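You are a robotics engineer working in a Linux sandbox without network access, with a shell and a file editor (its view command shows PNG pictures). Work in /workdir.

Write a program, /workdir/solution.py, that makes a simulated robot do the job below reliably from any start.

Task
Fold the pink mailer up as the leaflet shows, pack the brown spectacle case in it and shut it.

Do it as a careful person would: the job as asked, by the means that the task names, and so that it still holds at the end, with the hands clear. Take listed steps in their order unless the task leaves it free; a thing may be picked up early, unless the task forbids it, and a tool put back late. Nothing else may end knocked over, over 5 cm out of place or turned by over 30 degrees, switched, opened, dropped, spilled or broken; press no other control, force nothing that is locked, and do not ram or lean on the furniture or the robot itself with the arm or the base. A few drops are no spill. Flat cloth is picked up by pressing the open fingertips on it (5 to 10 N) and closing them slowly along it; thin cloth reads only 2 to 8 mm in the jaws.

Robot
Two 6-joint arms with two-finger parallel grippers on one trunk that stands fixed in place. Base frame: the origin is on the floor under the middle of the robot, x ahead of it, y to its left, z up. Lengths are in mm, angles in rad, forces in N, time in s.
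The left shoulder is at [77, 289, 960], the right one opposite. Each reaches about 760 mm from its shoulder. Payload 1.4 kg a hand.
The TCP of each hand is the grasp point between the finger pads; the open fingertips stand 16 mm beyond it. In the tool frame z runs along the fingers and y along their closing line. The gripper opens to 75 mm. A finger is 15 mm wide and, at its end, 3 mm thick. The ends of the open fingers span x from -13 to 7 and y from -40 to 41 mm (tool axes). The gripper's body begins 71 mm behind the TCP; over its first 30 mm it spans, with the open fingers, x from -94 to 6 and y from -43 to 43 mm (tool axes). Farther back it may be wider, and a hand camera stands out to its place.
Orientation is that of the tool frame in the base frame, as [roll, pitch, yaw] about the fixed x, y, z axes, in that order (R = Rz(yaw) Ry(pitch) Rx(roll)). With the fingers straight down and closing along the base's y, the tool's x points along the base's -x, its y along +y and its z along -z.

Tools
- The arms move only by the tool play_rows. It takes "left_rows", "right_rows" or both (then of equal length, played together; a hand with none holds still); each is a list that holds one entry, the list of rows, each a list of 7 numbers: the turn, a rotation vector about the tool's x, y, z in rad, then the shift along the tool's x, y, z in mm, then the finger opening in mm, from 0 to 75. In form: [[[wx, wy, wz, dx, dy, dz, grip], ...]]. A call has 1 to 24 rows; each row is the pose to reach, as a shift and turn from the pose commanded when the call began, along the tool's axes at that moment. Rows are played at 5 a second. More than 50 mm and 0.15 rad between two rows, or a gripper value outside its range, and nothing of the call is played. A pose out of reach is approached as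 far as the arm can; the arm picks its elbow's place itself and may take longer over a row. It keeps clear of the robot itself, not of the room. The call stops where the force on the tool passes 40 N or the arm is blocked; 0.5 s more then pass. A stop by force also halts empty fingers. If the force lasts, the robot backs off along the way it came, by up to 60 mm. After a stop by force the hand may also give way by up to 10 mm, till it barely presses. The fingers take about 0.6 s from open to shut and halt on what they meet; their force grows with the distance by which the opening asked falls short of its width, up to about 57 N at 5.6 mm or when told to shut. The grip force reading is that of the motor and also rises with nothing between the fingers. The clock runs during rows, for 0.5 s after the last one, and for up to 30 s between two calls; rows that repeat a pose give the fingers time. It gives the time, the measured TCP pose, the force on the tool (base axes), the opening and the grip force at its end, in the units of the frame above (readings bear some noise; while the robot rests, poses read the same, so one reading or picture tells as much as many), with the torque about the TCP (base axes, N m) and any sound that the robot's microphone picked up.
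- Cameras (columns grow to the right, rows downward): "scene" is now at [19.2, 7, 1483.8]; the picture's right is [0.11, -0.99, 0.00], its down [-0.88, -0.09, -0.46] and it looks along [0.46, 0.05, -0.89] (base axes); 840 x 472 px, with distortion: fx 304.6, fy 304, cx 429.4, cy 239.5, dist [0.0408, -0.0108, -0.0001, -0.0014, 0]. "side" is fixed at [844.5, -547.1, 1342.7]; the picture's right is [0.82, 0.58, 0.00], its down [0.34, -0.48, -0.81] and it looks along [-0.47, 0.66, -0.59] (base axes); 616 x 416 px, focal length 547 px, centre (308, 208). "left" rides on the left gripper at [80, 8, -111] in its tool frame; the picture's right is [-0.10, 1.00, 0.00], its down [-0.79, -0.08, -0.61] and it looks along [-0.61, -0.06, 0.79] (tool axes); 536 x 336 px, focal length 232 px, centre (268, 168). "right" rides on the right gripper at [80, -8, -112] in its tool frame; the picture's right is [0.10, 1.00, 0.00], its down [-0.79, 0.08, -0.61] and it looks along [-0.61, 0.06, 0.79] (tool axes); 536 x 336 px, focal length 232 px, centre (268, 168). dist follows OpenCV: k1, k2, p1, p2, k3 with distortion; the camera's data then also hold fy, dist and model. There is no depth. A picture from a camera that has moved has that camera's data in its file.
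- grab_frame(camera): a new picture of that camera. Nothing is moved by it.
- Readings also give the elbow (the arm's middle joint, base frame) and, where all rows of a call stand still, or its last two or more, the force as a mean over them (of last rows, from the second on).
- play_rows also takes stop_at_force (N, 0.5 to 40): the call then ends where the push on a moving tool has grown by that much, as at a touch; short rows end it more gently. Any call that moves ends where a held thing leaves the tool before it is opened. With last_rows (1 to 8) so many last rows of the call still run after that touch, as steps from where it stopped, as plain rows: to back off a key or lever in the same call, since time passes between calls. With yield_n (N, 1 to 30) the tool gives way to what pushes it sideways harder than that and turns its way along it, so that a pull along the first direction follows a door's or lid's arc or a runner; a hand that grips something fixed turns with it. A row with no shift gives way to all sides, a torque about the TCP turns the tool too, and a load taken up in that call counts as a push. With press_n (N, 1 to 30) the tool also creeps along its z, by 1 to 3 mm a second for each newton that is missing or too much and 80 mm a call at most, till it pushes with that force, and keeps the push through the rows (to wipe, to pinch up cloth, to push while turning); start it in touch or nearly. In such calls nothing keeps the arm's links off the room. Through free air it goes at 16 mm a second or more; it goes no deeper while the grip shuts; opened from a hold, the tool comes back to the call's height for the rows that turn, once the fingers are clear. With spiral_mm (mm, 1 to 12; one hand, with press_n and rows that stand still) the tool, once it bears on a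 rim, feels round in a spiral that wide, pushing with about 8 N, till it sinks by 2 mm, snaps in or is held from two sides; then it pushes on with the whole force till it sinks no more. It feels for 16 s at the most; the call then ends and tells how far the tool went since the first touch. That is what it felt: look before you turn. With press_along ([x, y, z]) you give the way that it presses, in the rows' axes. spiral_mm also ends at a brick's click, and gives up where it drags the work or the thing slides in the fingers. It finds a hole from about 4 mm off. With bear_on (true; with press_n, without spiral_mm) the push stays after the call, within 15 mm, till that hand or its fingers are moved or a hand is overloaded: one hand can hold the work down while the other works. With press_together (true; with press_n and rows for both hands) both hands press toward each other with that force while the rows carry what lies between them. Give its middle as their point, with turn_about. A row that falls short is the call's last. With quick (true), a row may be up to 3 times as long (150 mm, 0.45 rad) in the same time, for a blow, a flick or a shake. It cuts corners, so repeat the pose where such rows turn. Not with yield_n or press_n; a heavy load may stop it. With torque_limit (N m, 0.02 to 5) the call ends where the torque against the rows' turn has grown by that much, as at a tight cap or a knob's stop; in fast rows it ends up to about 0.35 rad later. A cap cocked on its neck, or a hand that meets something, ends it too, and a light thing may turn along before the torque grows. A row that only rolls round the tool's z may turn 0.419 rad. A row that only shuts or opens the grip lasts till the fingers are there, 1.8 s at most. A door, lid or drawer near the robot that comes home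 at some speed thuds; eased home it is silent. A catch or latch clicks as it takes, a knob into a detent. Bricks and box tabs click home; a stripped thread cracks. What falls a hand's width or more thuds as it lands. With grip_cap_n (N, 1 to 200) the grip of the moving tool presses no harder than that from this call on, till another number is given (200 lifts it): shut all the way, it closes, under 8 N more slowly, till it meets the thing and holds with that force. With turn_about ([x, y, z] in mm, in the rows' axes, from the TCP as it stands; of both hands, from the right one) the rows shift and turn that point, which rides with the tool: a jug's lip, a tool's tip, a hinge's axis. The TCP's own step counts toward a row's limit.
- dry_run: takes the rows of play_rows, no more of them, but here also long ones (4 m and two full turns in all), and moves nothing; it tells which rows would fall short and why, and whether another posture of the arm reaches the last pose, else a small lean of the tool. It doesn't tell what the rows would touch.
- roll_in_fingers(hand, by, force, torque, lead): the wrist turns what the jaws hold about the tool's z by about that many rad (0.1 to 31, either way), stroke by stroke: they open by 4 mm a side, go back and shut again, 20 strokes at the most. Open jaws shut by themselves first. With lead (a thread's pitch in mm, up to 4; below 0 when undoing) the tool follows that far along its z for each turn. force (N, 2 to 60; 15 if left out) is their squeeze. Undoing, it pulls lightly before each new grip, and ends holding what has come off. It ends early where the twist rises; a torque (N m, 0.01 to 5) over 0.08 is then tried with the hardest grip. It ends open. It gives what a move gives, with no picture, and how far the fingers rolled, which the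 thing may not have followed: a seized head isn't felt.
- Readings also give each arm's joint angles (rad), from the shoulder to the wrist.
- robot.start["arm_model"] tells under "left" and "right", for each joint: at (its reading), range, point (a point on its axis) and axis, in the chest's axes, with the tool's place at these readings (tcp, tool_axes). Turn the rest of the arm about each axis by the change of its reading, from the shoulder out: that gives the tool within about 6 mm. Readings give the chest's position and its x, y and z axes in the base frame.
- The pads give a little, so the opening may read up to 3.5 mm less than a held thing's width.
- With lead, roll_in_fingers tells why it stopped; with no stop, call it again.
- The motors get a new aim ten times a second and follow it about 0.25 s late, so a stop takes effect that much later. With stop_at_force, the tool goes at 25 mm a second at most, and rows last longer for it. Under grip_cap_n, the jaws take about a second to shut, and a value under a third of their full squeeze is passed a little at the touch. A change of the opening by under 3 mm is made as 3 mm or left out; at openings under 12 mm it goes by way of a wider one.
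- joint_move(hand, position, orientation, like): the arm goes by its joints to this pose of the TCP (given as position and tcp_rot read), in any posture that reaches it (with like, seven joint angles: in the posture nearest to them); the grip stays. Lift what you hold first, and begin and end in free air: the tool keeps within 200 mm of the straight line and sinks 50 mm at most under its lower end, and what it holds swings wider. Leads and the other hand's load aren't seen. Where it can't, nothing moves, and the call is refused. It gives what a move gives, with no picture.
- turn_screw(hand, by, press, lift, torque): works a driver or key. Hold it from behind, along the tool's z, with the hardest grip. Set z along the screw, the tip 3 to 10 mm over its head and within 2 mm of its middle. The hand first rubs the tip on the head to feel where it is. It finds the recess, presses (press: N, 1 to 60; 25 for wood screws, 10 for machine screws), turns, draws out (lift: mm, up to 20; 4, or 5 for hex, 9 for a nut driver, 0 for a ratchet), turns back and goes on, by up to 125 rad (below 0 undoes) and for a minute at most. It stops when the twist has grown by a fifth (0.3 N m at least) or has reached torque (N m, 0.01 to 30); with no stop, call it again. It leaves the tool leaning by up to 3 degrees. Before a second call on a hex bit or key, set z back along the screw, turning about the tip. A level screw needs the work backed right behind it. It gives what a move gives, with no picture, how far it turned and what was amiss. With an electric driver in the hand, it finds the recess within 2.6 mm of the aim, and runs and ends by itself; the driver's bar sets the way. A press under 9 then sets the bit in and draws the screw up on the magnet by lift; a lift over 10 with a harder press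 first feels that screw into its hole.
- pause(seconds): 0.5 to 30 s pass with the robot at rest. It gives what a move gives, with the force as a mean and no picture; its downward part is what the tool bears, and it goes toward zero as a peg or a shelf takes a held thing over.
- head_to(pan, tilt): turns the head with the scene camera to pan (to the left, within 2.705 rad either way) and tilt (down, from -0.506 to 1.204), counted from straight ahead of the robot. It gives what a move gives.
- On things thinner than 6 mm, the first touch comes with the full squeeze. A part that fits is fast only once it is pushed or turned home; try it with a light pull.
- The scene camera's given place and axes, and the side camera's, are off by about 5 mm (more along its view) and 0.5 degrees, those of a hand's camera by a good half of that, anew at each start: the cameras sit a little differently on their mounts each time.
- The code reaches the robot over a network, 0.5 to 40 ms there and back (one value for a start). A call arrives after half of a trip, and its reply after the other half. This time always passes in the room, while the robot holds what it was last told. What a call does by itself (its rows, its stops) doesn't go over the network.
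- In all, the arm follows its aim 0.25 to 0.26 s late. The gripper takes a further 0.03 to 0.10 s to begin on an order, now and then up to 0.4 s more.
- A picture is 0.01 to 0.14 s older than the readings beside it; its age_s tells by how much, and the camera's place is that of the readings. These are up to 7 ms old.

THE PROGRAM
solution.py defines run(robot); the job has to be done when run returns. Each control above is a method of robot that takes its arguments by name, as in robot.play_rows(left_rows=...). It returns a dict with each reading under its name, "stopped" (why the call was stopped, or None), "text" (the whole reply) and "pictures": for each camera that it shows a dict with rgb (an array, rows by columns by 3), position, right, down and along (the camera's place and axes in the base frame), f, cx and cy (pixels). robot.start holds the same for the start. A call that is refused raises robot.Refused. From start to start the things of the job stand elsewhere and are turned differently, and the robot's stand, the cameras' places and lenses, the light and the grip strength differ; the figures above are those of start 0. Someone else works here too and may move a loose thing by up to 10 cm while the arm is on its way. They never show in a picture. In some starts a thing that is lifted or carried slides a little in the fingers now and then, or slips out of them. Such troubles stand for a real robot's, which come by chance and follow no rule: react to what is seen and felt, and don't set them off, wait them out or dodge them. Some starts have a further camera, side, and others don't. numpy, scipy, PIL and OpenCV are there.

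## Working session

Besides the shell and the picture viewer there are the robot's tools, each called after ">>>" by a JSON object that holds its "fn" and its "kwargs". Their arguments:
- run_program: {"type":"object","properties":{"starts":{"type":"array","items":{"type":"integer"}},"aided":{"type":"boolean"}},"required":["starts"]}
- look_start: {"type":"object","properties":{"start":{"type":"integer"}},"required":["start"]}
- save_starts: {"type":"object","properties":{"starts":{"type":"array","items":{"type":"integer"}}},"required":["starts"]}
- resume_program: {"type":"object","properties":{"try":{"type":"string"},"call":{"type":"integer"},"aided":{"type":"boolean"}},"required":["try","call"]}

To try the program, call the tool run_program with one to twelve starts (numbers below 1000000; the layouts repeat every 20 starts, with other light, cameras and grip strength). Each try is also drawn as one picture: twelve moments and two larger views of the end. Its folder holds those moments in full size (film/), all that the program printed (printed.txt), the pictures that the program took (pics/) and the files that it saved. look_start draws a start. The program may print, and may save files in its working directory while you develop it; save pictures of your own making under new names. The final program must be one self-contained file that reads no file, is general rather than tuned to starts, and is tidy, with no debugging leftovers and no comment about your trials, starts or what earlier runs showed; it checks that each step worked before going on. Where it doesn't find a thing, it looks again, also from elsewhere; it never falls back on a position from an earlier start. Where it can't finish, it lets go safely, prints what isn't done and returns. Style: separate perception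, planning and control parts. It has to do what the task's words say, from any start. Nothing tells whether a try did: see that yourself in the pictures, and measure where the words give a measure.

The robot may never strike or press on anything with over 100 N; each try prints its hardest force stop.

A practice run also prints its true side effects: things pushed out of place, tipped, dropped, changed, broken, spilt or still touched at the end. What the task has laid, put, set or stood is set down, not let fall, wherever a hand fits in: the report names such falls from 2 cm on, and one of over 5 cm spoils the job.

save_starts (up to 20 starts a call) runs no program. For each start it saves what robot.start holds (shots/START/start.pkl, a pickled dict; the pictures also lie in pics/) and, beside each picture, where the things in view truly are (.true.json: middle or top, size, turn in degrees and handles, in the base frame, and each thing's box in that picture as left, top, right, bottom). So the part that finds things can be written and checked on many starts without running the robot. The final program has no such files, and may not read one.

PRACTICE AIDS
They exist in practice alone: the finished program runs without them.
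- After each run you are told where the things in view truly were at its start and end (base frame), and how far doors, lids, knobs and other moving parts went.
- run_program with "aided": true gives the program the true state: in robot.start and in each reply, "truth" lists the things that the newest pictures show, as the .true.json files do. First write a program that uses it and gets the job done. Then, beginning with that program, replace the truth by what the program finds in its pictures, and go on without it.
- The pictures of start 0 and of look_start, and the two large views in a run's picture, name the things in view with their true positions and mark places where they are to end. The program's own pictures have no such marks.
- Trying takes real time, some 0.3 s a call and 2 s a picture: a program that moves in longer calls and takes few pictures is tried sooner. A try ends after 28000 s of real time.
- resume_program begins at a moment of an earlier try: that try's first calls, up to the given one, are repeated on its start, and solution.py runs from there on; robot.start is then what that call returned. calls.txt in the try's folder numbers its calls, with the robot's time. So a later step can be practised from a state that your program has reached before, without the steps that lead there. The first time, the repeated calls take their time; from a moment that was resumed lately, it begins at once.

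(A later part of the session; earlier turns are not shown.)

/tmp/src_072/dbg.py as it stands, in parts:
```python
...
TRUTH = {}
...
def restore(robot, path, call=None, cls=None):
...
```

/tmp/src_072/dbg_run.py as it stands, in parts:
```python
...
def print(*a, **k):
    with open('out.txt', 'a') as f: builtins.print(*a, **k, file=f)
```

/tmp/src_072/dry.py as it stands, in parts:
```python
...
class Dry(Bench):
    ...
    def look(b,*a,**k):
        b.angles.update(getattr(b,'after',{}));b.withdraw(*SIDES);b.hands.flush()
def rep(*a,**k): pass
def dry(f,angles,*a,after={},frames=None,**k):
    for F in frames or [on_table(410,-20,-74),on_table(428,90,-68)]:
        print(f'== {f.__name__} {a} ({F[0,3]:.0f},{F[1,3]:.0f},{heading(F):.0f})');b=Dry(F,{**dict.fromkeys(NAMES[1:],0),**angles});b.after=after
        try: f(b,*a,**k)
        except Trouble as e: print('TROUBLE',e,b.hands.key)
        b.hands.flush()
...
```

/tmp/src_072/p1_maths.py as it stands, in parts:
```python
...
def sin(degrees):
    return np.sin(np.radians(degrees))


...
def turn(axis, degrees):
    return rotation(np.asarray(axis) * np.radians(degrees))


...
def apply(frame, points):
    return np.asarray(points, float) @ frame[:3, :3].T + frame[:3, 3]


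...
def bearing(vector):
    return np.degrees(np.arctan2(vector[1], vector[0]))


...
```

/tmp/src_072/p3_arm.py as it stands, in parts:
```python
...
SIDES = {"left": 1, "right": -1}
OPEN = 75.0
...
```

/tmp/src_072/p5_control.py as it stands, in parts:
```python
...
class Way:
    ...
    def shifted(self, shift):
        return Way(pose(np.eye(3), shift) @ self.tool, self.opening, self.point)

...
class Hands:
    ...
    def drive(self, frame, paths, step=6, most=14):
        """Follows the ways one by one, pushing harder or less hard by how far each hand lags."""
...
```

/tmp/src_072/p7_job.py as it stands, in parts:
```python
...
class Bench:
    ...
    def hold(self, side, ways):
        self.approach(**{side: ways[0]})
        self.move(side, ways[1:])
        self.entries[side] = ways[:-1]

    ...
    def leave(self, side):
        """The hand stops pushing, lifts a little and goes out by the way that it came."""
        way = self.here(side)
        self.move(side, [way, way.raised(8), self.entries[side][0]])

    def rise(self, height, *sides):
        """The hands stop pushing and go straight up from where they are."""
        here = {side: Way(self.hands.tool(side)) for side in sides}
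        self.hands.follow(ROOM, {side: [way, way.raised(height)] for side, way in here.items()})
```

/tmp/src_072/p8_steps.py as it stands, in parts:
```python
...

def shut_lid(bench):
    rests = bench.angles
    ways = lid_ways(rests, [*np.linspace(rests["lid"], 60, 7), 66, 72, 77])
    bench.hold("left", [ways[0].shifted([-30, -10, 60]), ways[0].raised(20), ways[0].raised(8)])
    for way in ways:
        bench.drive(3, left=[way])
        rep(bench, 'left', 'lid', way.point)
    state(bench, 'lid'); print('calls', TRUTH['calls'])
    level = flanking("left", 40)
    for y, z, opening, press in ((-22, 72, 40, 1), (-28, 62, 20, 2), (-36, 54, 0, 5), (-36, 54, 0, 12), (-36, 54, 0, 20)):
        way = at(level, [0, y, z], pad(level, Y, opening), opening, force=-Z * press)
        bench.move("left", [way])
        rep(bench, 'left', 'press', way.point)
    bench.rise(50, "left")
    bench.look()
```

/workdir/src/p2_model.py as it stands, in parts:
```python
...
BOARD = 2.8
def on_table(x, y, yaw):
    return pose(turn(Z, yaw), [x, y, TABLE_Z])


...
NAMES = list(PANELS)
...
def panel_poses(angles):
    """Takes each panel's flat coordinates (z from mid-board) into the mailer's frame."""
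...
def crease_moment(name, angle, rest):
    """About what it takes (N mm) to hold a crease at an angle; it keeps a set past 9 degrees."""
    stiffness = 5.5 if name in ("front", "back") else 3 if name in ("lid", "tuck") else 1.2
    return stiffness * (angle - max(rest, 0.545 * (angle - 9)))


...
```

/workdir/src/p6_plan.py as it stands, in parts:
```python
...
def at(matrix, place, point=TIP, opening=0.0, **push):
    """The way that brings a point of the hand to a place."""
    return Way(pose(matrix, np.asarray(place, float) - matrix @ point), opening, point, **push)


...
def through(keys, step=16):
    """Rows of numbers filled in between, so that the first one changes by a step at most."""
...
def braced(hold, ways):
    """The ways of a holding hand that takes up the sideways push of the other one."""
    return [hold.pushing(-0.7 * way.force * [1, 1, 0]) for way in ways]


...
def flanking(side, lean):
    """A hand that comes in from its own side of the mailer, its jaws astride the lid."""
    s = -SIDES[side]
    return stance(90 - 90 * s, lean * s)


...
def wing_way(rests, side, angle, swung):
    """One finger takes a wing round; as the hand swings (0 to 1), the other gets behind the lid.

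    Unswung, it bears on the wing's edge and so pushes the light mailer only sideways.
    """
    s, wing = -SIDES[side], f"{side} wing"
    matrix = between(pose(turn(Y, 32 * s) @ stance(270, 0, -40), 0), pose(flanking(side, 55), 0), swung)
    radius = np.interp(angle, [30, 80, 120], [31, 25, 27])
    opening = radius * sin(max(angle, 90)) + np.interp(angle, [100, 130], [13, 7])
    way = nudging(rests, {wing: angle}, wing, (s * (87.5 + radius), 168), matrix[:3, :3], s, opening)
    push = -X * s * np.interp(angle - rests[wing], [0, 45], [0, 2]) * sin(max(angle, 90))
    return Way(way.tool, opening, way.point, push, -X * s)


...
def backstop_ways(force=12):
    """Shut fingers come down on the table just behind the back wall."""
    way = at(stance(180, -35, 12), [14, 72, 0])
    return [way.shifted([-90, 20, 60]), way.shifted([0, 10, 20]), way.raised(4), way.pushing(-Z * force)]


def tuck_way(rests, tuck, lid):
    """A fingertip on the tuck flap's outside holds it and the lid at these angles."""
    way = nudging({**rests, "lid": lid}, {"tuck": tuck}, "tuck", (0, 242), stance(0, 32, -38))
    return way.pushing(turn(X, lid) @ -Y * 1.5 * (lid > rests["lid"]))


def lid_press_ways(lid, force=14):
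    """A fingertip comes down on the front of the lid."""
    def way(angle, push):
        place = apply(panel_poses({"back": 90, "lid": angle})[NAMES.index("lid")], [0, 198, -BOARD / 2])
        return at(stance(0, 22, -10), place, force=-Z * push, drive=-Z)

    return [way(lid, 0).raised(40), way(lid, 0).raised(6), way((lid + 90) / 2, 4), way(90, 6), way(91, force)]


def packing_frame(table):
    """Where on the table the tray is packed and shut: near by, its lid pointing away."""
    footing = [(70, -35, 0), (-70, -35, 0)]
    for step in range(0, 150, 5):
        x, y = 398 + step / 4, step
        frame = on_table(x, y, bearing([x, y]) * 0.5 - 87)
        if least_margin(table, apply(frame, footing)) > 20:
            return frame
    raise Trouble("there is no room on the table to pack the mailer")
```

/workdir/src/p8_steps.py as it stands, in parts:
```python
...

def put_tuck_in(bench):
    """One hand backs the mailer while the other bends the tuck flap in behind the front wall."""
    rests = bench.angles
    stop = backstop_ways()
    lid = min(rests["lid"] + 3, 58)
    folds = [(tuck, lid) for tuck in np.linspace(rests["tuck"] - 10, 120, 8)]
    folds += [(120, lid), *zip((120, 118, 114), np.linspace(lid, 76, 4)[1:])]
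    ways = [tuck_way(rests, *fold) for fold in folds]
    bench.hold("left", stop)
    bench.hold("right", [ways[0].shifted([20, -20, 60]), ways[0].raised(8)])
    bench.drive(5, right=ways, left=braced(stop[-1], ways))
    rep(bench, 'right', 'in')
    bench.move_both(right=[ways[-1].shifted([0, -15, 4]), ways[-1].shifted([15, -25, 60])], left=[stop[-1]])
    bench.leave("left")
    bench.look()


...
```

```bash
cd /workdir/src; python3 - <<'E'
import re
def cut(p,name):
    return re.sub(r'def %s\(.*?\n\n\n(?=\S)'%name,'',p,count=1,flags=re.S)
p=open('p6_plan.py').read()
for n in ('tuck_way','lid_press_ways'): p=cut(p,n)
p=p.replace("radius = np.interp(angle, [30, 80, 120], [31, 25, 27])","radius = np.interp(angle, [30, 80], [31, 28])")
p=p.replace("[0, 45], [0, 2]) * sin(max(angle, 90))","[0, 45], [0, 2.5]) * sin(max(angle, 90))")
p=p.replace('def packing_frame(','''def on_lid(rests, folds, panel, y):
    """A place on the outside of the lid or its tuck flap."""
    return apply(panel_poses({**rests, **folds})[NAMES.index(panel)], [12, y, -BOARD / 2])


def spanning(front, rear, finger, **push):
    """The right hand's fingertips at two places; the finger named (1: the front one) pushes."""
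    opening = min(np.linalg.norm(rear - front), OPEN)
    matrix = turn(X, bearing((rear - front)[1:])) @ flanking("right", 38)
    return at(matrix, front if finger > 0 else rear, np.array([8, finger * opening / 2, 16]), opening, **push)


def lid_ways(rests):
    """One fingertip takes the lid down by its tuck flap and bends that in, while the other holds the lid."""
    lid, tuck, ways = max(rests["lid"] + 6, 52), rests["tuck"] + 8, []
    for angle in np.linspace(rests["lid"] - 4, lid, 7)[:-1]:
        share = (angle - rests["lid"]) / (lid - rests["lid"])
        front = on_lid(rests, {"lid": angle, "tuck": tuck - 8 * (1 - share)}, "tuck", 254 - 3 * share)
        ways.append(spanning(front, front + turn(X, -18) @ Y * 70, 1, force=turn(X, angle + tuck) @ -Y * 0.6))
    keys = [(tuck, lid, 251, 176), (95, lid + 1, 247.5, 187), (120, lid + 3, 245, 191)]
    for tuck, lid, a, b in [*through(keys, 13), (120, 62, 244, 187), (118, 68, 243, 184), (115, 74, 242, 182)]:
        folds, along = {"lid": lid, "tuck": tuck}, turn(X, lid) @ -Z
        force = along * crease_moment("tuck", tuck, rests["tuck"]) / 35 + turn(X, lid) @ -Y * 0.6
        ways.append(spanning(on_lid(rests, folds, "tuck", a), on_lid(rests, folds, "lid", b), 1,
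                             force=force, drive=along))
    return ways


def lid_press_ways(rests):
    """The front finger gives way to the front wall, and the rear one presses the lid home."""
    ways = []
    for lid, lean, opening, force in ((75, 12, 52, 1), (78, 0, 66, 1.5), (85, 0, 66, 3), (91, 0, 66, 6), (92, 0, 66, 14)):
        rear = on_lid(rests, {"lid": lid}, "lid", 186)
        ways.append(spanning(rear - turn(X, lean) @ Y * opening, rear, -1, force=-Z * force, drive=-Z))
    return ways


def packing_frame(''')
open('p6_plan.py','w').write(p)
p=open('p8_steps.py').read()
p=p[:p.index('def put_tuck_in')]+'''def shut_lid(bench):
    """The left hand backs the mailer while the right one shuts the lid with its tuck flap inside."""
    stop, ways, press = backstop_ways(), lid_ways(bench.angles), lid_press_ways(bench.angles)
    bench.hold("left", stop)
    bench.hold("right", [ways[0].shifted([20, 15, 35]), ways[0].shifted([0, 6, 6])])
    bench.drive(4, right=ways, left=braced(stop[-1], ways))
    rep(bench, 'right', 'in', ways[-1].point)
    bench.drive(4, right=press, left=[stop[-1]] * len(press))
    rep(bench, 'right', 'shut', press[-1].point)
    bench.rise(50, "right")
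    bench.leave("left")
    bench.look()
'''
open('p8_steps.py','w').write(p)
E
cat > /tmp/g1.py <<'E'
exec(open('/workdir/src/dry.py').read())
A=dict(front=89,back=89)
for s in SIDES: A.update({f'{s} {k}':90 for k in ('front ear','back ear','outer','top','inner')})
def state(*a):pass
TRUTH['calls']=0
FS=[on_table(398,0,-87),on_table(420,90,-81)]
A.update({'left wing':91,'right wing':91,'tuck':35,'lid':0})
dry(shut_lid,A,frames=FS,after={'lid':90,'tuck':90})
for y in lid_ways(A)+lid_press_ways(A):
    print(apply(y.tool,[8,y.opening/2,16]).round(),apply(y.tool,[8,-y.opening/2,16]).round(),round(y.opening),y.force.round(1))
E
python3 /tmp/g1.py
cat > x_b.py <<'E'
def run(robot):
    b = bench = restore(robot, '/workdir/runs/076_start0/s24.pkl')
    TRUTH['verbose'] = 1; TRUTH['skip'] = ('ear', 'outer', 'top', 'inner', 'front')
    try:
        shut_lid(b)
    except Trouble as e: print('TROUBLE', e)
E
./mk x_b.py
```

```text
== shut_lid () (398,0,-87)
TROUBLE the right hand can't reach its place ('shut_lid', 317)
  shut_lid:317 n39 rlim=6@1 llim=8@14 l:back=1@39 l:lid=-14@39 l:tuck=-19@39 l:LW=-5@20
== shut_lid () (420,90,-81)
TROUBLE the right hand can't reach its place ('shut_lid', 317)
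  shut_lid:317 n40 rlim=10@13 llim=9@14 l:back=1@40 l:lid=-14@40 l:tuck=-18@40 l:LW=-3@22
[ 12.  50. 195.] [ 12. 117. 173.] 70 [ 0.  -0.5 -0.4]
[ 12.  27. 191.] [ 12.  93. 169.] 70 [ 0.  -0.4 -0.4]
[ 12.   5. 183.] [ 12.  71. 161.] 70 [ 0.  -0.3 -0.5]
[ 12. -16. 172.] [ 12.  51. 150.] 70 [ 0.  -0.2 -0.6]
[ 12. -34. 157.] [ 12.  33. 135.] 70 [ 0.  -0.1 -0.6]
[ 12. -49. 140.] [ 12.  17. 118.] 70 [ 0.  -0.  -0.6]
[ 12. -62. 121.] [12.  5. 97.] 71 [ 0.   0.2 -0.9]
[ 12. -60. 113.] [12.  3. 98.] 64 [ 0.   1.1 -1.6]
[ 12. -57. 106.] [ 12.   0. 100.] 57 [ 0.   1.9 -2.3]
[ 12. -52. 100.] [ 12.  -2. 101.] 50 [ 0.   2.5 -2.7]
[ 12. -47.  96.] [ 12.  -4. 102.] 43 [ 0.   2.9 -3. ]
[ 12. -41.  92.] [ 12.  -7. 103.] 36 [ 0.   3.4 -3.2]
[ 12. -36.  90.] [ 12.  -9. 103.] 29 [ 0.   3.8 -3.4]
[ 12. -40.  79.] [ 12. -11.  92.] 31 [ 0.   4.2 -2.9]
[ 12. -43.  70.] [ 12. -12.  84.] 33 [ 0.   4.4 -2.4]
[ 12. -46.  60.] [ 12. -13.  76.] 36 [ 0.   4.6 -1.9]
[ 12. -69.  65.] [ 12. -18.  75.] 52 [ 0.  0. -1.]
[ 12. -85.  71.] [ 12. -19.  71.] 66 [ 0.   0.  -1.5]
[ 12. -87.  62.] [ 12. -21.  62.] 66 [ 0.  0. -3.]
[ 12. -87.  54.] [ 12. -21.  54.] 66 [ 0.  0. -6.]
[ 12. -87.  52.] [ 12. -21.  52.] 66 [  0.   0. -14.]
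```

```bash
cd /workdir/src; ls -la; wc -l *.py; cat x_b.py; cat /tmp/g1.py
```

```text
total 152
drwxr-xr-x 2 agent agent  4096 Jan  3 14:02 .
drwxr-xr-x 9 agent agent  4096 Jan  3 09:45 ..
-rw-r--r-- 1 agent agent  4946 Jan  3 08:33 chk.py
-rw-r--r-- 1 agent agent  7579 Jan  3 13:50 dbg.py
-rw-r--r-- 1 agent agent   105 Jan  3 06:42 dbg_run.py
-rw-r--r-- 1 agent agent  3453 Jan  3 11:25 dry.py
-rw-r--r-- 1 agent agent   153 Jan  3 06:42 lib.py
-rwxr-xr-x 1 agent agent   121 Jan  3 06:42 mk
-rw-r--r-- 1 agent agent  2060 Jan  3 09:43 p1_maths.py
-rw-r--r-- 1 agent agent  5220 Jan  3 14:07 p2_model.py
-rw-r--r-- 1 agent agent  4118 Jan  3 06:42 p3_arm.py
-rw-r--r-- 1 agent agent 15145 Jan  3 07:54 p4_vision.py
-rw-r--r-- 1 agent agent  9547 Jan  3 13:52 p5_control.py
-rw-r--r-- 1 agent agent 23416 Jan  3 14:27 p6_plan.py
-rw-r--r-- 1 agent agent  5355 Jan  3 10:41 p7_job.py
-rw-r--r-- 1 agent agent 14943 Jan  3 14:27 p8_steps.py
-rwxr-xr-x 1 agent agent   409 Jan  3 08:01 rs.sh
-rw-r--r-- 1 agent agent   729 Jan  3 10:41 x_a.py
-rw-r--r-- 1 agent agent   241 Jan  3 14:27 x_b.py
-rw-r--r-- 1 agent agent  1781 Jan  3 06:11 x_cal.py
   78 chk.py
  102 dbg.py
    4 dbg_run.py
   54 dry.py
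    2 lib.py
   86 p1_maths.py
  126 p2_model.py
   91 p3_arm.py
  305 p4_vision.py
  197 p5_control.py
  480 p6_plan.py
  120 p7_job.py
  325 p8_steps.py
   18 x_a.py
    6 x_b.py
   24 x_cal.py
 2018 total
def run(robot):
    b = bench = restore(robot, '/workdir/runs/076_start0/s24.pkl')
    TRUTH['verbose'] = 1; TRUTH['skip'] = ('ear', 'outer', 'top', 'inner', 'front')
    try:
        shut_lid(b)
    except Trouble as e: print('TROUBLE', e)
exec(open('/workdir/src/dry.py').read())
A=dict(front=89,back=89)
for s in SIDES: A.update({f'{s} {k}':90 for k in ('front ear','back ear','outer','top','inner')})
def state(*a):pass
TRUTH['calls']=0
FS=[on_table(398,0,-87),on_table(420,90,-81)]
A.update({'left wing':91,'right wing':91,'tuck':35,'lid':0})
dry(shut_lid,A,frames=FS,after={'lid':90,'tuck':90})
for y in lid_ways(A)+lid_press_ways(A):
    print(apply(y.tool,[8,y.opening/2,16]).round(),apply(y.tool,[8,-y.opening/2,16]).round(),round(y.opening),y.force.round(1))
```

```bash
cd /workdir/src; cat p1_maths.py p2_model.py p3_arm.py
```

```text
"""Fold a roll-end mailer, pack a spectacle case in it and shut it, with two arms.

Lengths are in mm, forces in N; angles are in degrees, but for the joints (rad).
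The mailer's frame has its origin on the table under the middle of the base,
x toward the mailer's right, y toward its lid and z up.
"""
import re
from itertools import product

import cv2
import numpy as np
from scipy.ndimage import binary_fill_holes, distance_transform_edt, map_coordinates
from scipy.optimize import least_squares
from scipy.spatial.transform import Rotation

# ------------------------------------------------------------------ maths

X, Y, Z = np.eye(3)


def unit(v):
    v = np.asarray(v, float)
    return v / np.linalg.norm(v)


def cos(degrees):
    return np.cos(np.radians(degrees))


def sin(degrees):
    return np.sin(np.radians(degrees))


def rotation(vector):
    """The matrix of a rotation vector in rad."""
    return cv2.Rodrigues(np.asarray(vector, float))[0]


def turn(axis, degrees):
    return rotation(np.asarray(axis) * np.radians(degrees))


def rotation_vector(matrix):
    return Rotation.from_matrix(matrix).as_rotvec()


def pose(matrix, position):
    result = np.eye(4)
    result[:3, :3], result[:3, 3] = matrix, position
    return result


def inverse(frame):
    return pose(frame[:3, :3].T, -frame[:3, :3].T @ frame[:3, 3])


def apply(frame, points):
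    return np.asarray(points, float) @ frame[:3, :3].T + frame[:3, 3]


def nudge(change):
    """The pose for a turn (three values in degrees) and a shift (three values)."""
    return pose(rotation(np.radians(change[:3])), change[3:6])


def difference(a, b):
    """The nudge that leads from pose a to pose b."""
    step = inverse(a) @ b
    return np.r_[np.degrees(rotation_vector(step[:3, :3])), step[:3, 3]]


def between(a, b, share):
    return a @ nudge(difference(a, b) * share)


def bearing(vector):
    return np.degrees(np.arctan2(vector[1], vector[0]))


def heading(frame):
    return bearing(frame[:3, 0])


def wrap(degrees):
    return (degrees + 180) % 360 - 180


# ------------------------------------------------------------------ the mailer

TABLE_Z = 740.0
BOARD = 2.8


def on_table(x, y, yaw):
    return pose(turn(Z, yaw), [x, y, TABLE_Z])


def blank_panels():
    """name: (parent, a point on the crease, way out from the crease, outline), all flat."""
    def mirrored(half):
        return half + [(-x, y) for x, y in half[::-1]]

    notch = [(10 * sin(a), -108 + 10 * cos(a)) for a in (15, 40, 65, 90)]
    tuck = [(84, 217.5), (84, 242), (82, 251), (77, 257.5), (70, 261.5), (62, 262.5)]
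    ear = [(95, 58.5), (146, 59), (149, 62), (149, 90), (137, 98), (124, 104), (95, 106.5)]
    wing = [(87.5, 110.5), (100, 115), (111, 124), (124, 142), (130.5, 159), (130.5, 196),
            (87.5, 211)]
    panels = {
        "base": (None, 0 * X, 0 * X, mirrored([(98, -56.5), (98, 56.5)])),
        "front": ("base", -56.5 * Y, -Y, mirrored(notch + [(95, -108), (95, -56.5)])),
        "back": ("base", 56.5 * Y, Y, mirrored([(95, 56.5), (95, 107.5)])),
        "lid": ("back", 107.5 * Y, Y, mirrored([(87.5, 107.5), (87.5, 217.5)])),
        "tuck": ("lid", 217.5 * Y, Y, mirrored(tuck)),
    }
    for side, s in (("left", -1), ("right", 1)):
        def add(name, parent, x, outline, t=1):
            outline = [(s * a, t * b) for a, b in outline][::s * t]
            panels[f"{side} {name}"] = (parent, s * x * X, s * X, outline)

        add("outer", "base", 98, [(98, -56.5), (149.5, -56.5), (149.5, 56.5), (98, 56.5)])
        add("top", f"{side} outer", 149.5, [(149.5, -55), (156.5, -54), (156.5, 54), (149.5, 55)])
        add("inner", f"{side} top", 156.5,
            [(156.5, -54), (206.5, -51.5), (206.5, 51.5), (156.5, 54)])
        add("front ear", "front", 95, ear, -1)
        add("back ear", "back", 95, ear)
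        add("wing", "lid", 87.5, wing)
    return panels


PANELS = blank_panels()
NAMES = list(PANELS)
CASE = np.array([150, 52, 32.0])
BLANK_REACH = 280


def panel_poses(angles):
    """Takes each panel's flat coordinates (z from mid-board) into the mailer's frame."""
    poses = {"base": pose(np.eye(3), Z * BOARD / 2)}
    for name, (parent, crease, out, _) in PANELS.items():
        if parent:
            fold = turn((out[1], -out[0], 0), angles.get(name, 0))
            poses[name] = poses[parent] @ pose(fold, crease - fold @ crease)
    return np.array(list(poses.values()))


def crease_lines(poses):
    """A point on each panel's crease and the axis that it folds about, in the poses' frame."""
    points = np.array([apply(p, panel[1]) for p, panel in zip(poses, PANELS.values())])
    axes = np.array([p[:3, :3] @ np.cross(panel[2], Z) for p, panel in zip(poses, PANELS.values())])
    return points, axes


def carries(name, other):
    """Whether folding the first panel moves the other one."""
    return other is not None and (other == name or carries(name, PANELS[other][0]))


CARRIES = np.array([[carries(name, other) for other in NAMES] for name in NAMES])


def crease_moment(name, angle, rest):
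    """About what it takes (N mm) to hold a crease at an angle; it keeps a set past 9 degrees."""
    stiffness = 5.5 if name in ("front", "back") else 3 if name in ("lid", "tuck") else 1.2
    return stiffness * (angle - max(rest, 0.545 * (angle - 9)))


def blank_map():
    """The flat blank at 2 px a mm, each panel drawn with its index, -1 around it."""
    labels = np.full((4 * BLANK_REACH,) * 2, -1, np.int32)
    for index, panel in enumerate(PANELS.values()):
        corners = np.round((np.array(panel[3]) + BLANK_REACH) * 2).astype(np.int32)
        cv2.fillPoly(labels, [corners], index)
    return labels


def blank_edges():
    """Points along every panel's outline: panel index, place and outward normal."""
    indices, points, normals = [], [], []
    for index, panel in enumerate(PANELS.values()):
        corners = np.c_[panel[3], np.zeros(len(panel[3]))]
        for a, b in zip(corners, np.roll(corners, -1, 0)):
            count = max(1, int(np.linalg.norm(b - a) / 4))
            for share in (np.arange(count) + 0.5) / count:
                indices.append(index)
                points.append(a + (b - a) * share)
                normals.append(unit(np.cross(b - a, Z)))
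    return np.array(indices), np.array(points), np.array(normals)


BLANK_MAP = blank_map()
EDGE_PANEL, EDGE_POINT, EDGE_NORMAL = blank_edges()


def panel_at(points):
    """The panel index at flat coordinates, -1 off the blank."""
    cells = np.clip(np.round((points[..., :2] + BLANK_REACH) * 2), 0, len(BLANK_MAP) - 1)
    cells = cells.astype(int)
    return BLANK_MAP[cells[..., 1], cells[..., 0]]


def first_hit(poses, eye, points):
    """For sight lines from the eye through the points: the first panel met, or -1."""
    nearest, hit = np.full(len(points), np.inf), np.full(len(points), -1)
    for index, frame in enumerate(poses):
        local = inverse(frame)
        start = apply(local, eye)
        way = apply(local, points) - start
        depth = (np.sign(start[2]) * BOARD / 2 - start[2]) / np.where(way[:, 2] == 0, 1e-9, way[:, 2])
        met = (depth > 0) & (depth < nearest) & (panel_at(start + way * depth[:, None]) == index)
        nearest[met], hit[met] = depth[met], index
    return hit


# ------------------------------------------------------------------ the arms' model

SIDES = {"left": 1, "right": -1}
OPEN = 75.0
TIP = np.array([2.0, 0, 16])
APEXES = np.array([[4.3, -40.2, 16], [4.3, 40.2, 16]])
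STIFFNESS = np.array([80, 80, 80, 10, 10, 10.0])
BACKLASH = np.radians([0.14, 0.05, 0.03, 0.04, 0.07, 0.05])


class Arm:
    """Kinematics of one arm, with the errors that its own camera has shown."""
    JOINTS = [0, 1, 3, 4, 5, 6]
    ERROR_SPREAD = np.array([0.8, 0.8, 0.8, 2, 2, 4, 0.3, 0.3, 0.3, 2, 2, 4])

    def __init__(self, start, side):
        model = start["arm_model"][side]
        chest = pose(np.array(start["chest axes"]).T, start["chest position"])
        self.side = side
        self.home = np.array(model["at"])[self.JOINTS]
        self.limits = np.array(model["range"])[self.JOINTS].T + [[0.05], [-0.05]]
        self.points = apply(chest, np.array(model["point"])[self.JOINTS])
        self.axes = [unit(chest[:3, :3] @ model["axis"][j]) for j in self.JOINTS]
        tool = Rotation.from_matrix(np.array(model["tool_axes"]).T).as_matrix()
        self.tool = chest @ pose(tool, model["tcp"])
        self.errors = np.zeros(len(self.ERROR_SPREAD))
        self.mount = inverse(read_pose(start, side)) @ camera_pose(start["pictures"][side])

    def chain(self, joints):
        """The tool's pose, and a point on each joint's axis with its direction."""
        frame, points, axes = np.eye(4), [], []
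        for point, axis, angle in zip(self.points, self.axes, joints - self.home):
            points.append(apply(frame, point))
            axes.append(frame[:3, :3] @ axis)
            step = rotation(axis * angle)
            frame = frame @ pose(step, point - step @ point)
        return frame @ self.tool, np.array(points), np.array(axes)

    def jacobian(self, joints):
        frame, points, axes = self.chain(joints)
        return frame, np.vstack([np.cross(axes, frame[:3, 3] - points).T, axes.T])

    def true_pose(self, joints):
        return self.chain(joints + np.radians(self.errors[:6]))[0]

    def true_mount(self):
        return self.mount @ nudge(self.errors[6:])

    def true_camera(self, joints):
        return self.true_pose(joints) @ self.true_mount()

    def solve(self, goal, joints, true=True):
        """The joint readings nearest to the given ones for a pose, and by how much they miss."""
        weights = np.array([1, 1, 1, 200, 200, 200.0])
        for _ in range(40):
            frame, jacobian = self.jacobian(joints + true * np.radians(self.errors[:6]))
            miss = weights * np.r_[goal[:3, 3] - frame[:3, 3],
                                   rotation_vector(goal[:3, :3] @ frame[:3, :3].T)]
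            if np.linalg.norm(miss) < 0.05:
                break
            jacobian = jacobian * weights[:, None]
            step = np.linalg.solve(jacobian.T @ jacobian + 25 * np.eye(6), jacobian.T @ miss)
            joints = np.clip(joints + step * min(1, 0.4 / np.abs(step).max()), *self.limits)
        return joints, np.linalg.norm(miss)

    def read_joints(self, reading):
        joints = np.array(reading[f"{self.side}_joint angles"])[self.JOINTS]
        return self.solve(read_pose(reading, self.side), joints, true=False)[0]


def read_pose(reading, side):
    return pose(Rotation.from_euler("xyz", reading[f"{side}_tcp_rot"]).as_matrix(),
                reading[f"{side}_position"])


def camera_pose(picture):
    axes = np.c_[picture["right"], picture["down"], picture["along"]]
    return pose(Rotation.from_matrix(axes).as_matrix(), picture["position"])


def finger_corners(side, opening):
    """The hull of one finger in the tool's frame; side is +1 or -1 along its y."""
    sections = ((16, -2, 2.5), (0, -15, 6), (-20, -33, 14), (-40, -59, 22), (-56, -92, 28))
    return np.array([(x, side * (opening / 2 + y), z)
                     for z, back, thick in sections for x in (back, 8) for y in (0, thick)])


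PALM = np.array([(x, y, z) for x in (-100, 10) for y in (-45, 45) for z in (-56, -90)])
CAMERA_BODY = np.array([(x, y, z) for x in (55, 100) for y in (-30, 30) for z in (-84, -135)])
```

```bash
cd /workdir/src; cat p5_control.py
```

```text
# ------------------------------------------------------------------ control


class Trouble(Exception):
    """A step of the job can't be done."""


NO_LOAD = np.zeros((2, 3))


class Way:
    """One stage of a hand's path: its pose, its opening, and the force that a point of it exerts.

    drive is the direction in which it has to push harder if that point lags behind.
    """

    def __init__(self, tool, opening=None, point=TIP, force=0, drive=0, torque=0):
        self.tool, self.opening, self.point = tool, opening, point
        self.force, self.drive, self.torque = np.zeros((3, 3)) + np.broadcast_arrays(force, drive, torque, X)[:3]

    def place(self):
        return apply(self.tool, self.point)

    def shifted(self, shift):
        return Way(pose(np.eye(3), shift) @ self.tool, self.opening, self.point)

    def raised(self, height):
        return self.shifted(Z * height)

    def backed(self, length):
        return self.shifted(-self.tool[:3, 2] * length)

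    def pushing(self, more, drive=0):
        return Way(self.tool, self.opening, self.point, self.force + more, self.drive + drive, self.torque)


def rows_between(a, b):
    change = difference(a, b)
    return 1 + int(max(np.linalg.norm(change[3:]) / 45, np.linalg.norm(change[:3]) / 8))


def in_step(paths):
    """Both hands' lists as one list of pairs, the shorter one drawn out."""
    length = max(map(len, paths.values()))
    return [{side: path[max((k + 1) * len(path) // length - 1, 0)] for side, path in paths.items()}
            for k in range(length)]


class Hands:
    """Moves both soft arms, making up for their sag, their friction and the loads wanted."""
    FRICTION = np.radians([0.36, 0.72, 0.5, 0.36, 0.48, 0.36])
    SAG = np.radians([0, 0.05, -0.12, 0.03, -0.03, 0])

    def __init__(self, robot):
        self.robot, self.reading = robot, robot.start
        self.arms = {side: Arm(robot.start, side) for side in SIDES}
        self.commanded = {side: read_pose(robot.start, side) for side in SIDES}
        self.sense = {side: np.zeros(6) for side in SIDES}
        self.aim = {side: self.joints(side) for side in SIDES}
        self.goal = dict(self.aim)
        self.load = dict.fromkeys(SIDES, NO_LOAD)
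        self.opening = dict.fromkeys(SIDES, OPEN)
        self.astray, self.unsure = set(), set()

    def joints(self, side):
        return self.arms[side].read_joints(self.reading) - BACKLASH * self.sense[side]

    def tool(self, side):
        return self.arms[side].true_pose(self.joints(side))

    def width(self, side):
        return self.reading[f"{side}_grip_width"]

    def trace(self, side, frame, ways, step):
        """The joint angles, load and opening at even steps along straight stages."""
        arm, joints = self.arms[side], self.goal[side]
        last, stages = (arm.true_pose(joints), self.load[side], self.opening[side]), []
        for way in ways:
            tool, force = frame @ way.tool, frame[:3, :3] @ way.force
            load = np.array([force, np.cross(tool[:3, :3] @ way.point, force) + frame[:3, :3] @ way.torque])
            opening = last[2] if way.opening is None else way.opening
            change = difference(last[0], tool)
            count = 1 + int(max(np.linalg.norm(change[3:]) / step, np.linalg.norm(change[:3]) / 7,
                                np.linalg.norm(force - last[1][0]) / 4, abs(opening - last[2]) / 25))
            for share in np.arange(1, count + 1) / count:
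                joints, miss = arm.solve(last[0] @ nudge(change * share), joints)
                if miss > 3:
                    raise Trouble(f"the {side} hand can't reach its place")
                stages.append((joints, last[1] + (load - last[1]) * share,
                               last[2] + (opening - last[2]) * share))
            last = (tool, load, opening)
        return stages

    def follow(self, frame, paths, step=12, grip=None, **options):
        """Each hand named passes through its ways, which are given in the frame."""
        for side in self.astray & set(paths):
            self.set_anew(side)
        paths = {side: self.trace(side, frame, ways, step) for side, ways in paths.items()}
        if grip is not None:
            paths = {side: [(joints, load, grip) for joints, load, _ in stages]
                     for side, stages in paths.items()}
        self.play(paths, **options)

    def drive(self, frame, paths, step=6, most=14):
        """Follows the ways one by one, pushing harder or less hard by how far each hand lags."""
        extra = dict.fromkeys(paths, 0.0)
        for ways in zip(*paths.values()):
            ways = dict(zip(paths, ways))
            self.follow(frame, {side: [way.pushing(way.drive * extra[side])]
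                                for side, way in ways.items()}, step)
            for side, way in ways.items():
                lag = (way.place() - apply(inverse(frame) @ self.tool(side), way.point)) @ way.drive
                extra[side] = np.clip(extra[side] + 0.22 * lag, -way.force @ way.drive, most)
                self.on_step(side, frame, way, extra[side])

    def on_step(self, *a): pass

    def grip(self, side, opening, cap=200, rows=3):
        self.play({side: [(self.goal[side], self.load[side], opening)] * rows}, grip_cap_n=cap)

    def swing(self, **goals):
        """Each hand named goes by its joints to a (joint angles, opening), in free air."""
        paths = {}
        for side, (joints, opening) in goals.items():
            off = difference(self.commanded[side], read_pose(self.reading, side))
            if side in self.astray | self.unsure or np.linalg.norm(off * [4, 4, 4, 1, 1, 1]) > 18:
                self.set_anew(side)
            count = 1 + int(np.abs((joints - self.goal[side]) * [2, 2, 2, 1, 1, 1]).max() / 0.12)
            paths[side] = [(self.goal[side] + (joints - self.goal[side]) * (k + 1) / count,
                            NO_LOAD, opening) for k in range(count)]
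        self.play(paths)

    def set_anew(self, side):
        """After a move that fell short, gives the arm a known aim again: just above itself."""
        arm = self.arms[side]
        tool = pose(np.eye(3), Z * 10) @ read_pose(self.reading, side)
        self.reading = self.robot.joint_move(
            hand=side, position=tool[:3, 3].tolist(), like=self.reading[f"{side}_joint angles"],
            orientation=Rotation.from_matrix(tool[:3, :3]).as_euler("xyz").tolist())
        self.commanded[side], self.sense[side], self.load[side] = tool, np.zeros(6), NO_LOAD
        self.aim[side] = self.goal[side] = arm.solve(tool, self.joints(side), true=False)[0]
        self.astray.discard(side)
        self.unsure.discard(side)

    def aims(self, side, stages):
        """What to ask of the joints so that they come to the stages' angles and loads."""
        arm, result = self.arms[side], []
        for joints, load, opening in stages:
            change = joints - self.goal[side]
            self.sense[side] = np.where(np.abs(change) > 0.001, np.sign(change), self.sense[side])
            lead = arm.jacobian(joints)[1].T @ load.ravel() / 1000 / STIFFNESS
            aim = np.clip(joints + lead + self.FRICTION * self.sense[side] + self.SAG, *arm.limits)
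            count = rows_between(arm.chain(self.aim[side])[0], arm.chain(aim)[0])
            result += [(arm.chain(self.aim[side] + (aim - self.aim[side]) * (k + 1) / count)[0],
                        opening) for k in range(count)]
            self.aim[side], self.goal[side] = aim, joints
            self.load[side], self.opening[side] = load, opening
        return result

    def row(self, side, tool, opening):
        step = difference(self.commanded[side], tool)
        return [*np.radians(step[:3]).tolist(), *step[3:].tolist(), float(opening)]

    def play(self, paths, **options):
        """Plays the stages, going on when a flap leaves the jaws and giving up at any other stop."""
        queue = in_step({side: self.aims(side, stages) for side, stages in paths.items()})
        while queue:
            batch = [step for step in queue[:24] if step.keys() == queue[0].keys()]
            rows = {f"{side}_rows": [[self.row(side, *step[side]) for step in batch]] for side in batch[0]}
            self.reading = self.robot.play_rows(**rows, **options)
            self.on_reply()
            stop = self.reading["stopped"]
            if stop and "left the tool" in stop:
                row = re.search(r"row (\d+)", stop)
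                queue = queue[int(row[1]) - 1 if row else 0:]
                queue = self.taking_up(queue[0]) + queue[1:]
            elif stop or "out of reach" in self.reading["text"]:
                self.astray.update(SIDES)
                raise Trouble(stop or "a hand fell short of its place")
            else:
                self.commanded.update({side: tool for side, (tool, _) in batch[-1].items()})
                queue = queue[len(batch):]

    def taking_up(self, step):
        """The steps by which both hands regain their aims, which a stop has set to their readings."""
        paths = {}
        for side in SIDES:
            now, held = read_pose(self.reading, side), self.arms[side].chain(self.aim[side])[0]
            tool, opening = step.get(side, (held, self.opening[side]))
            count = rows_between(now, tool)
            paths[side] = [(between(now, tool, (k + 1) / count), opening) for k in range(count)]
            self.commanded[side] = now
        self.unsure.update(SIDES)
        return in_step(paths)

    def on_reply(self): pass
```

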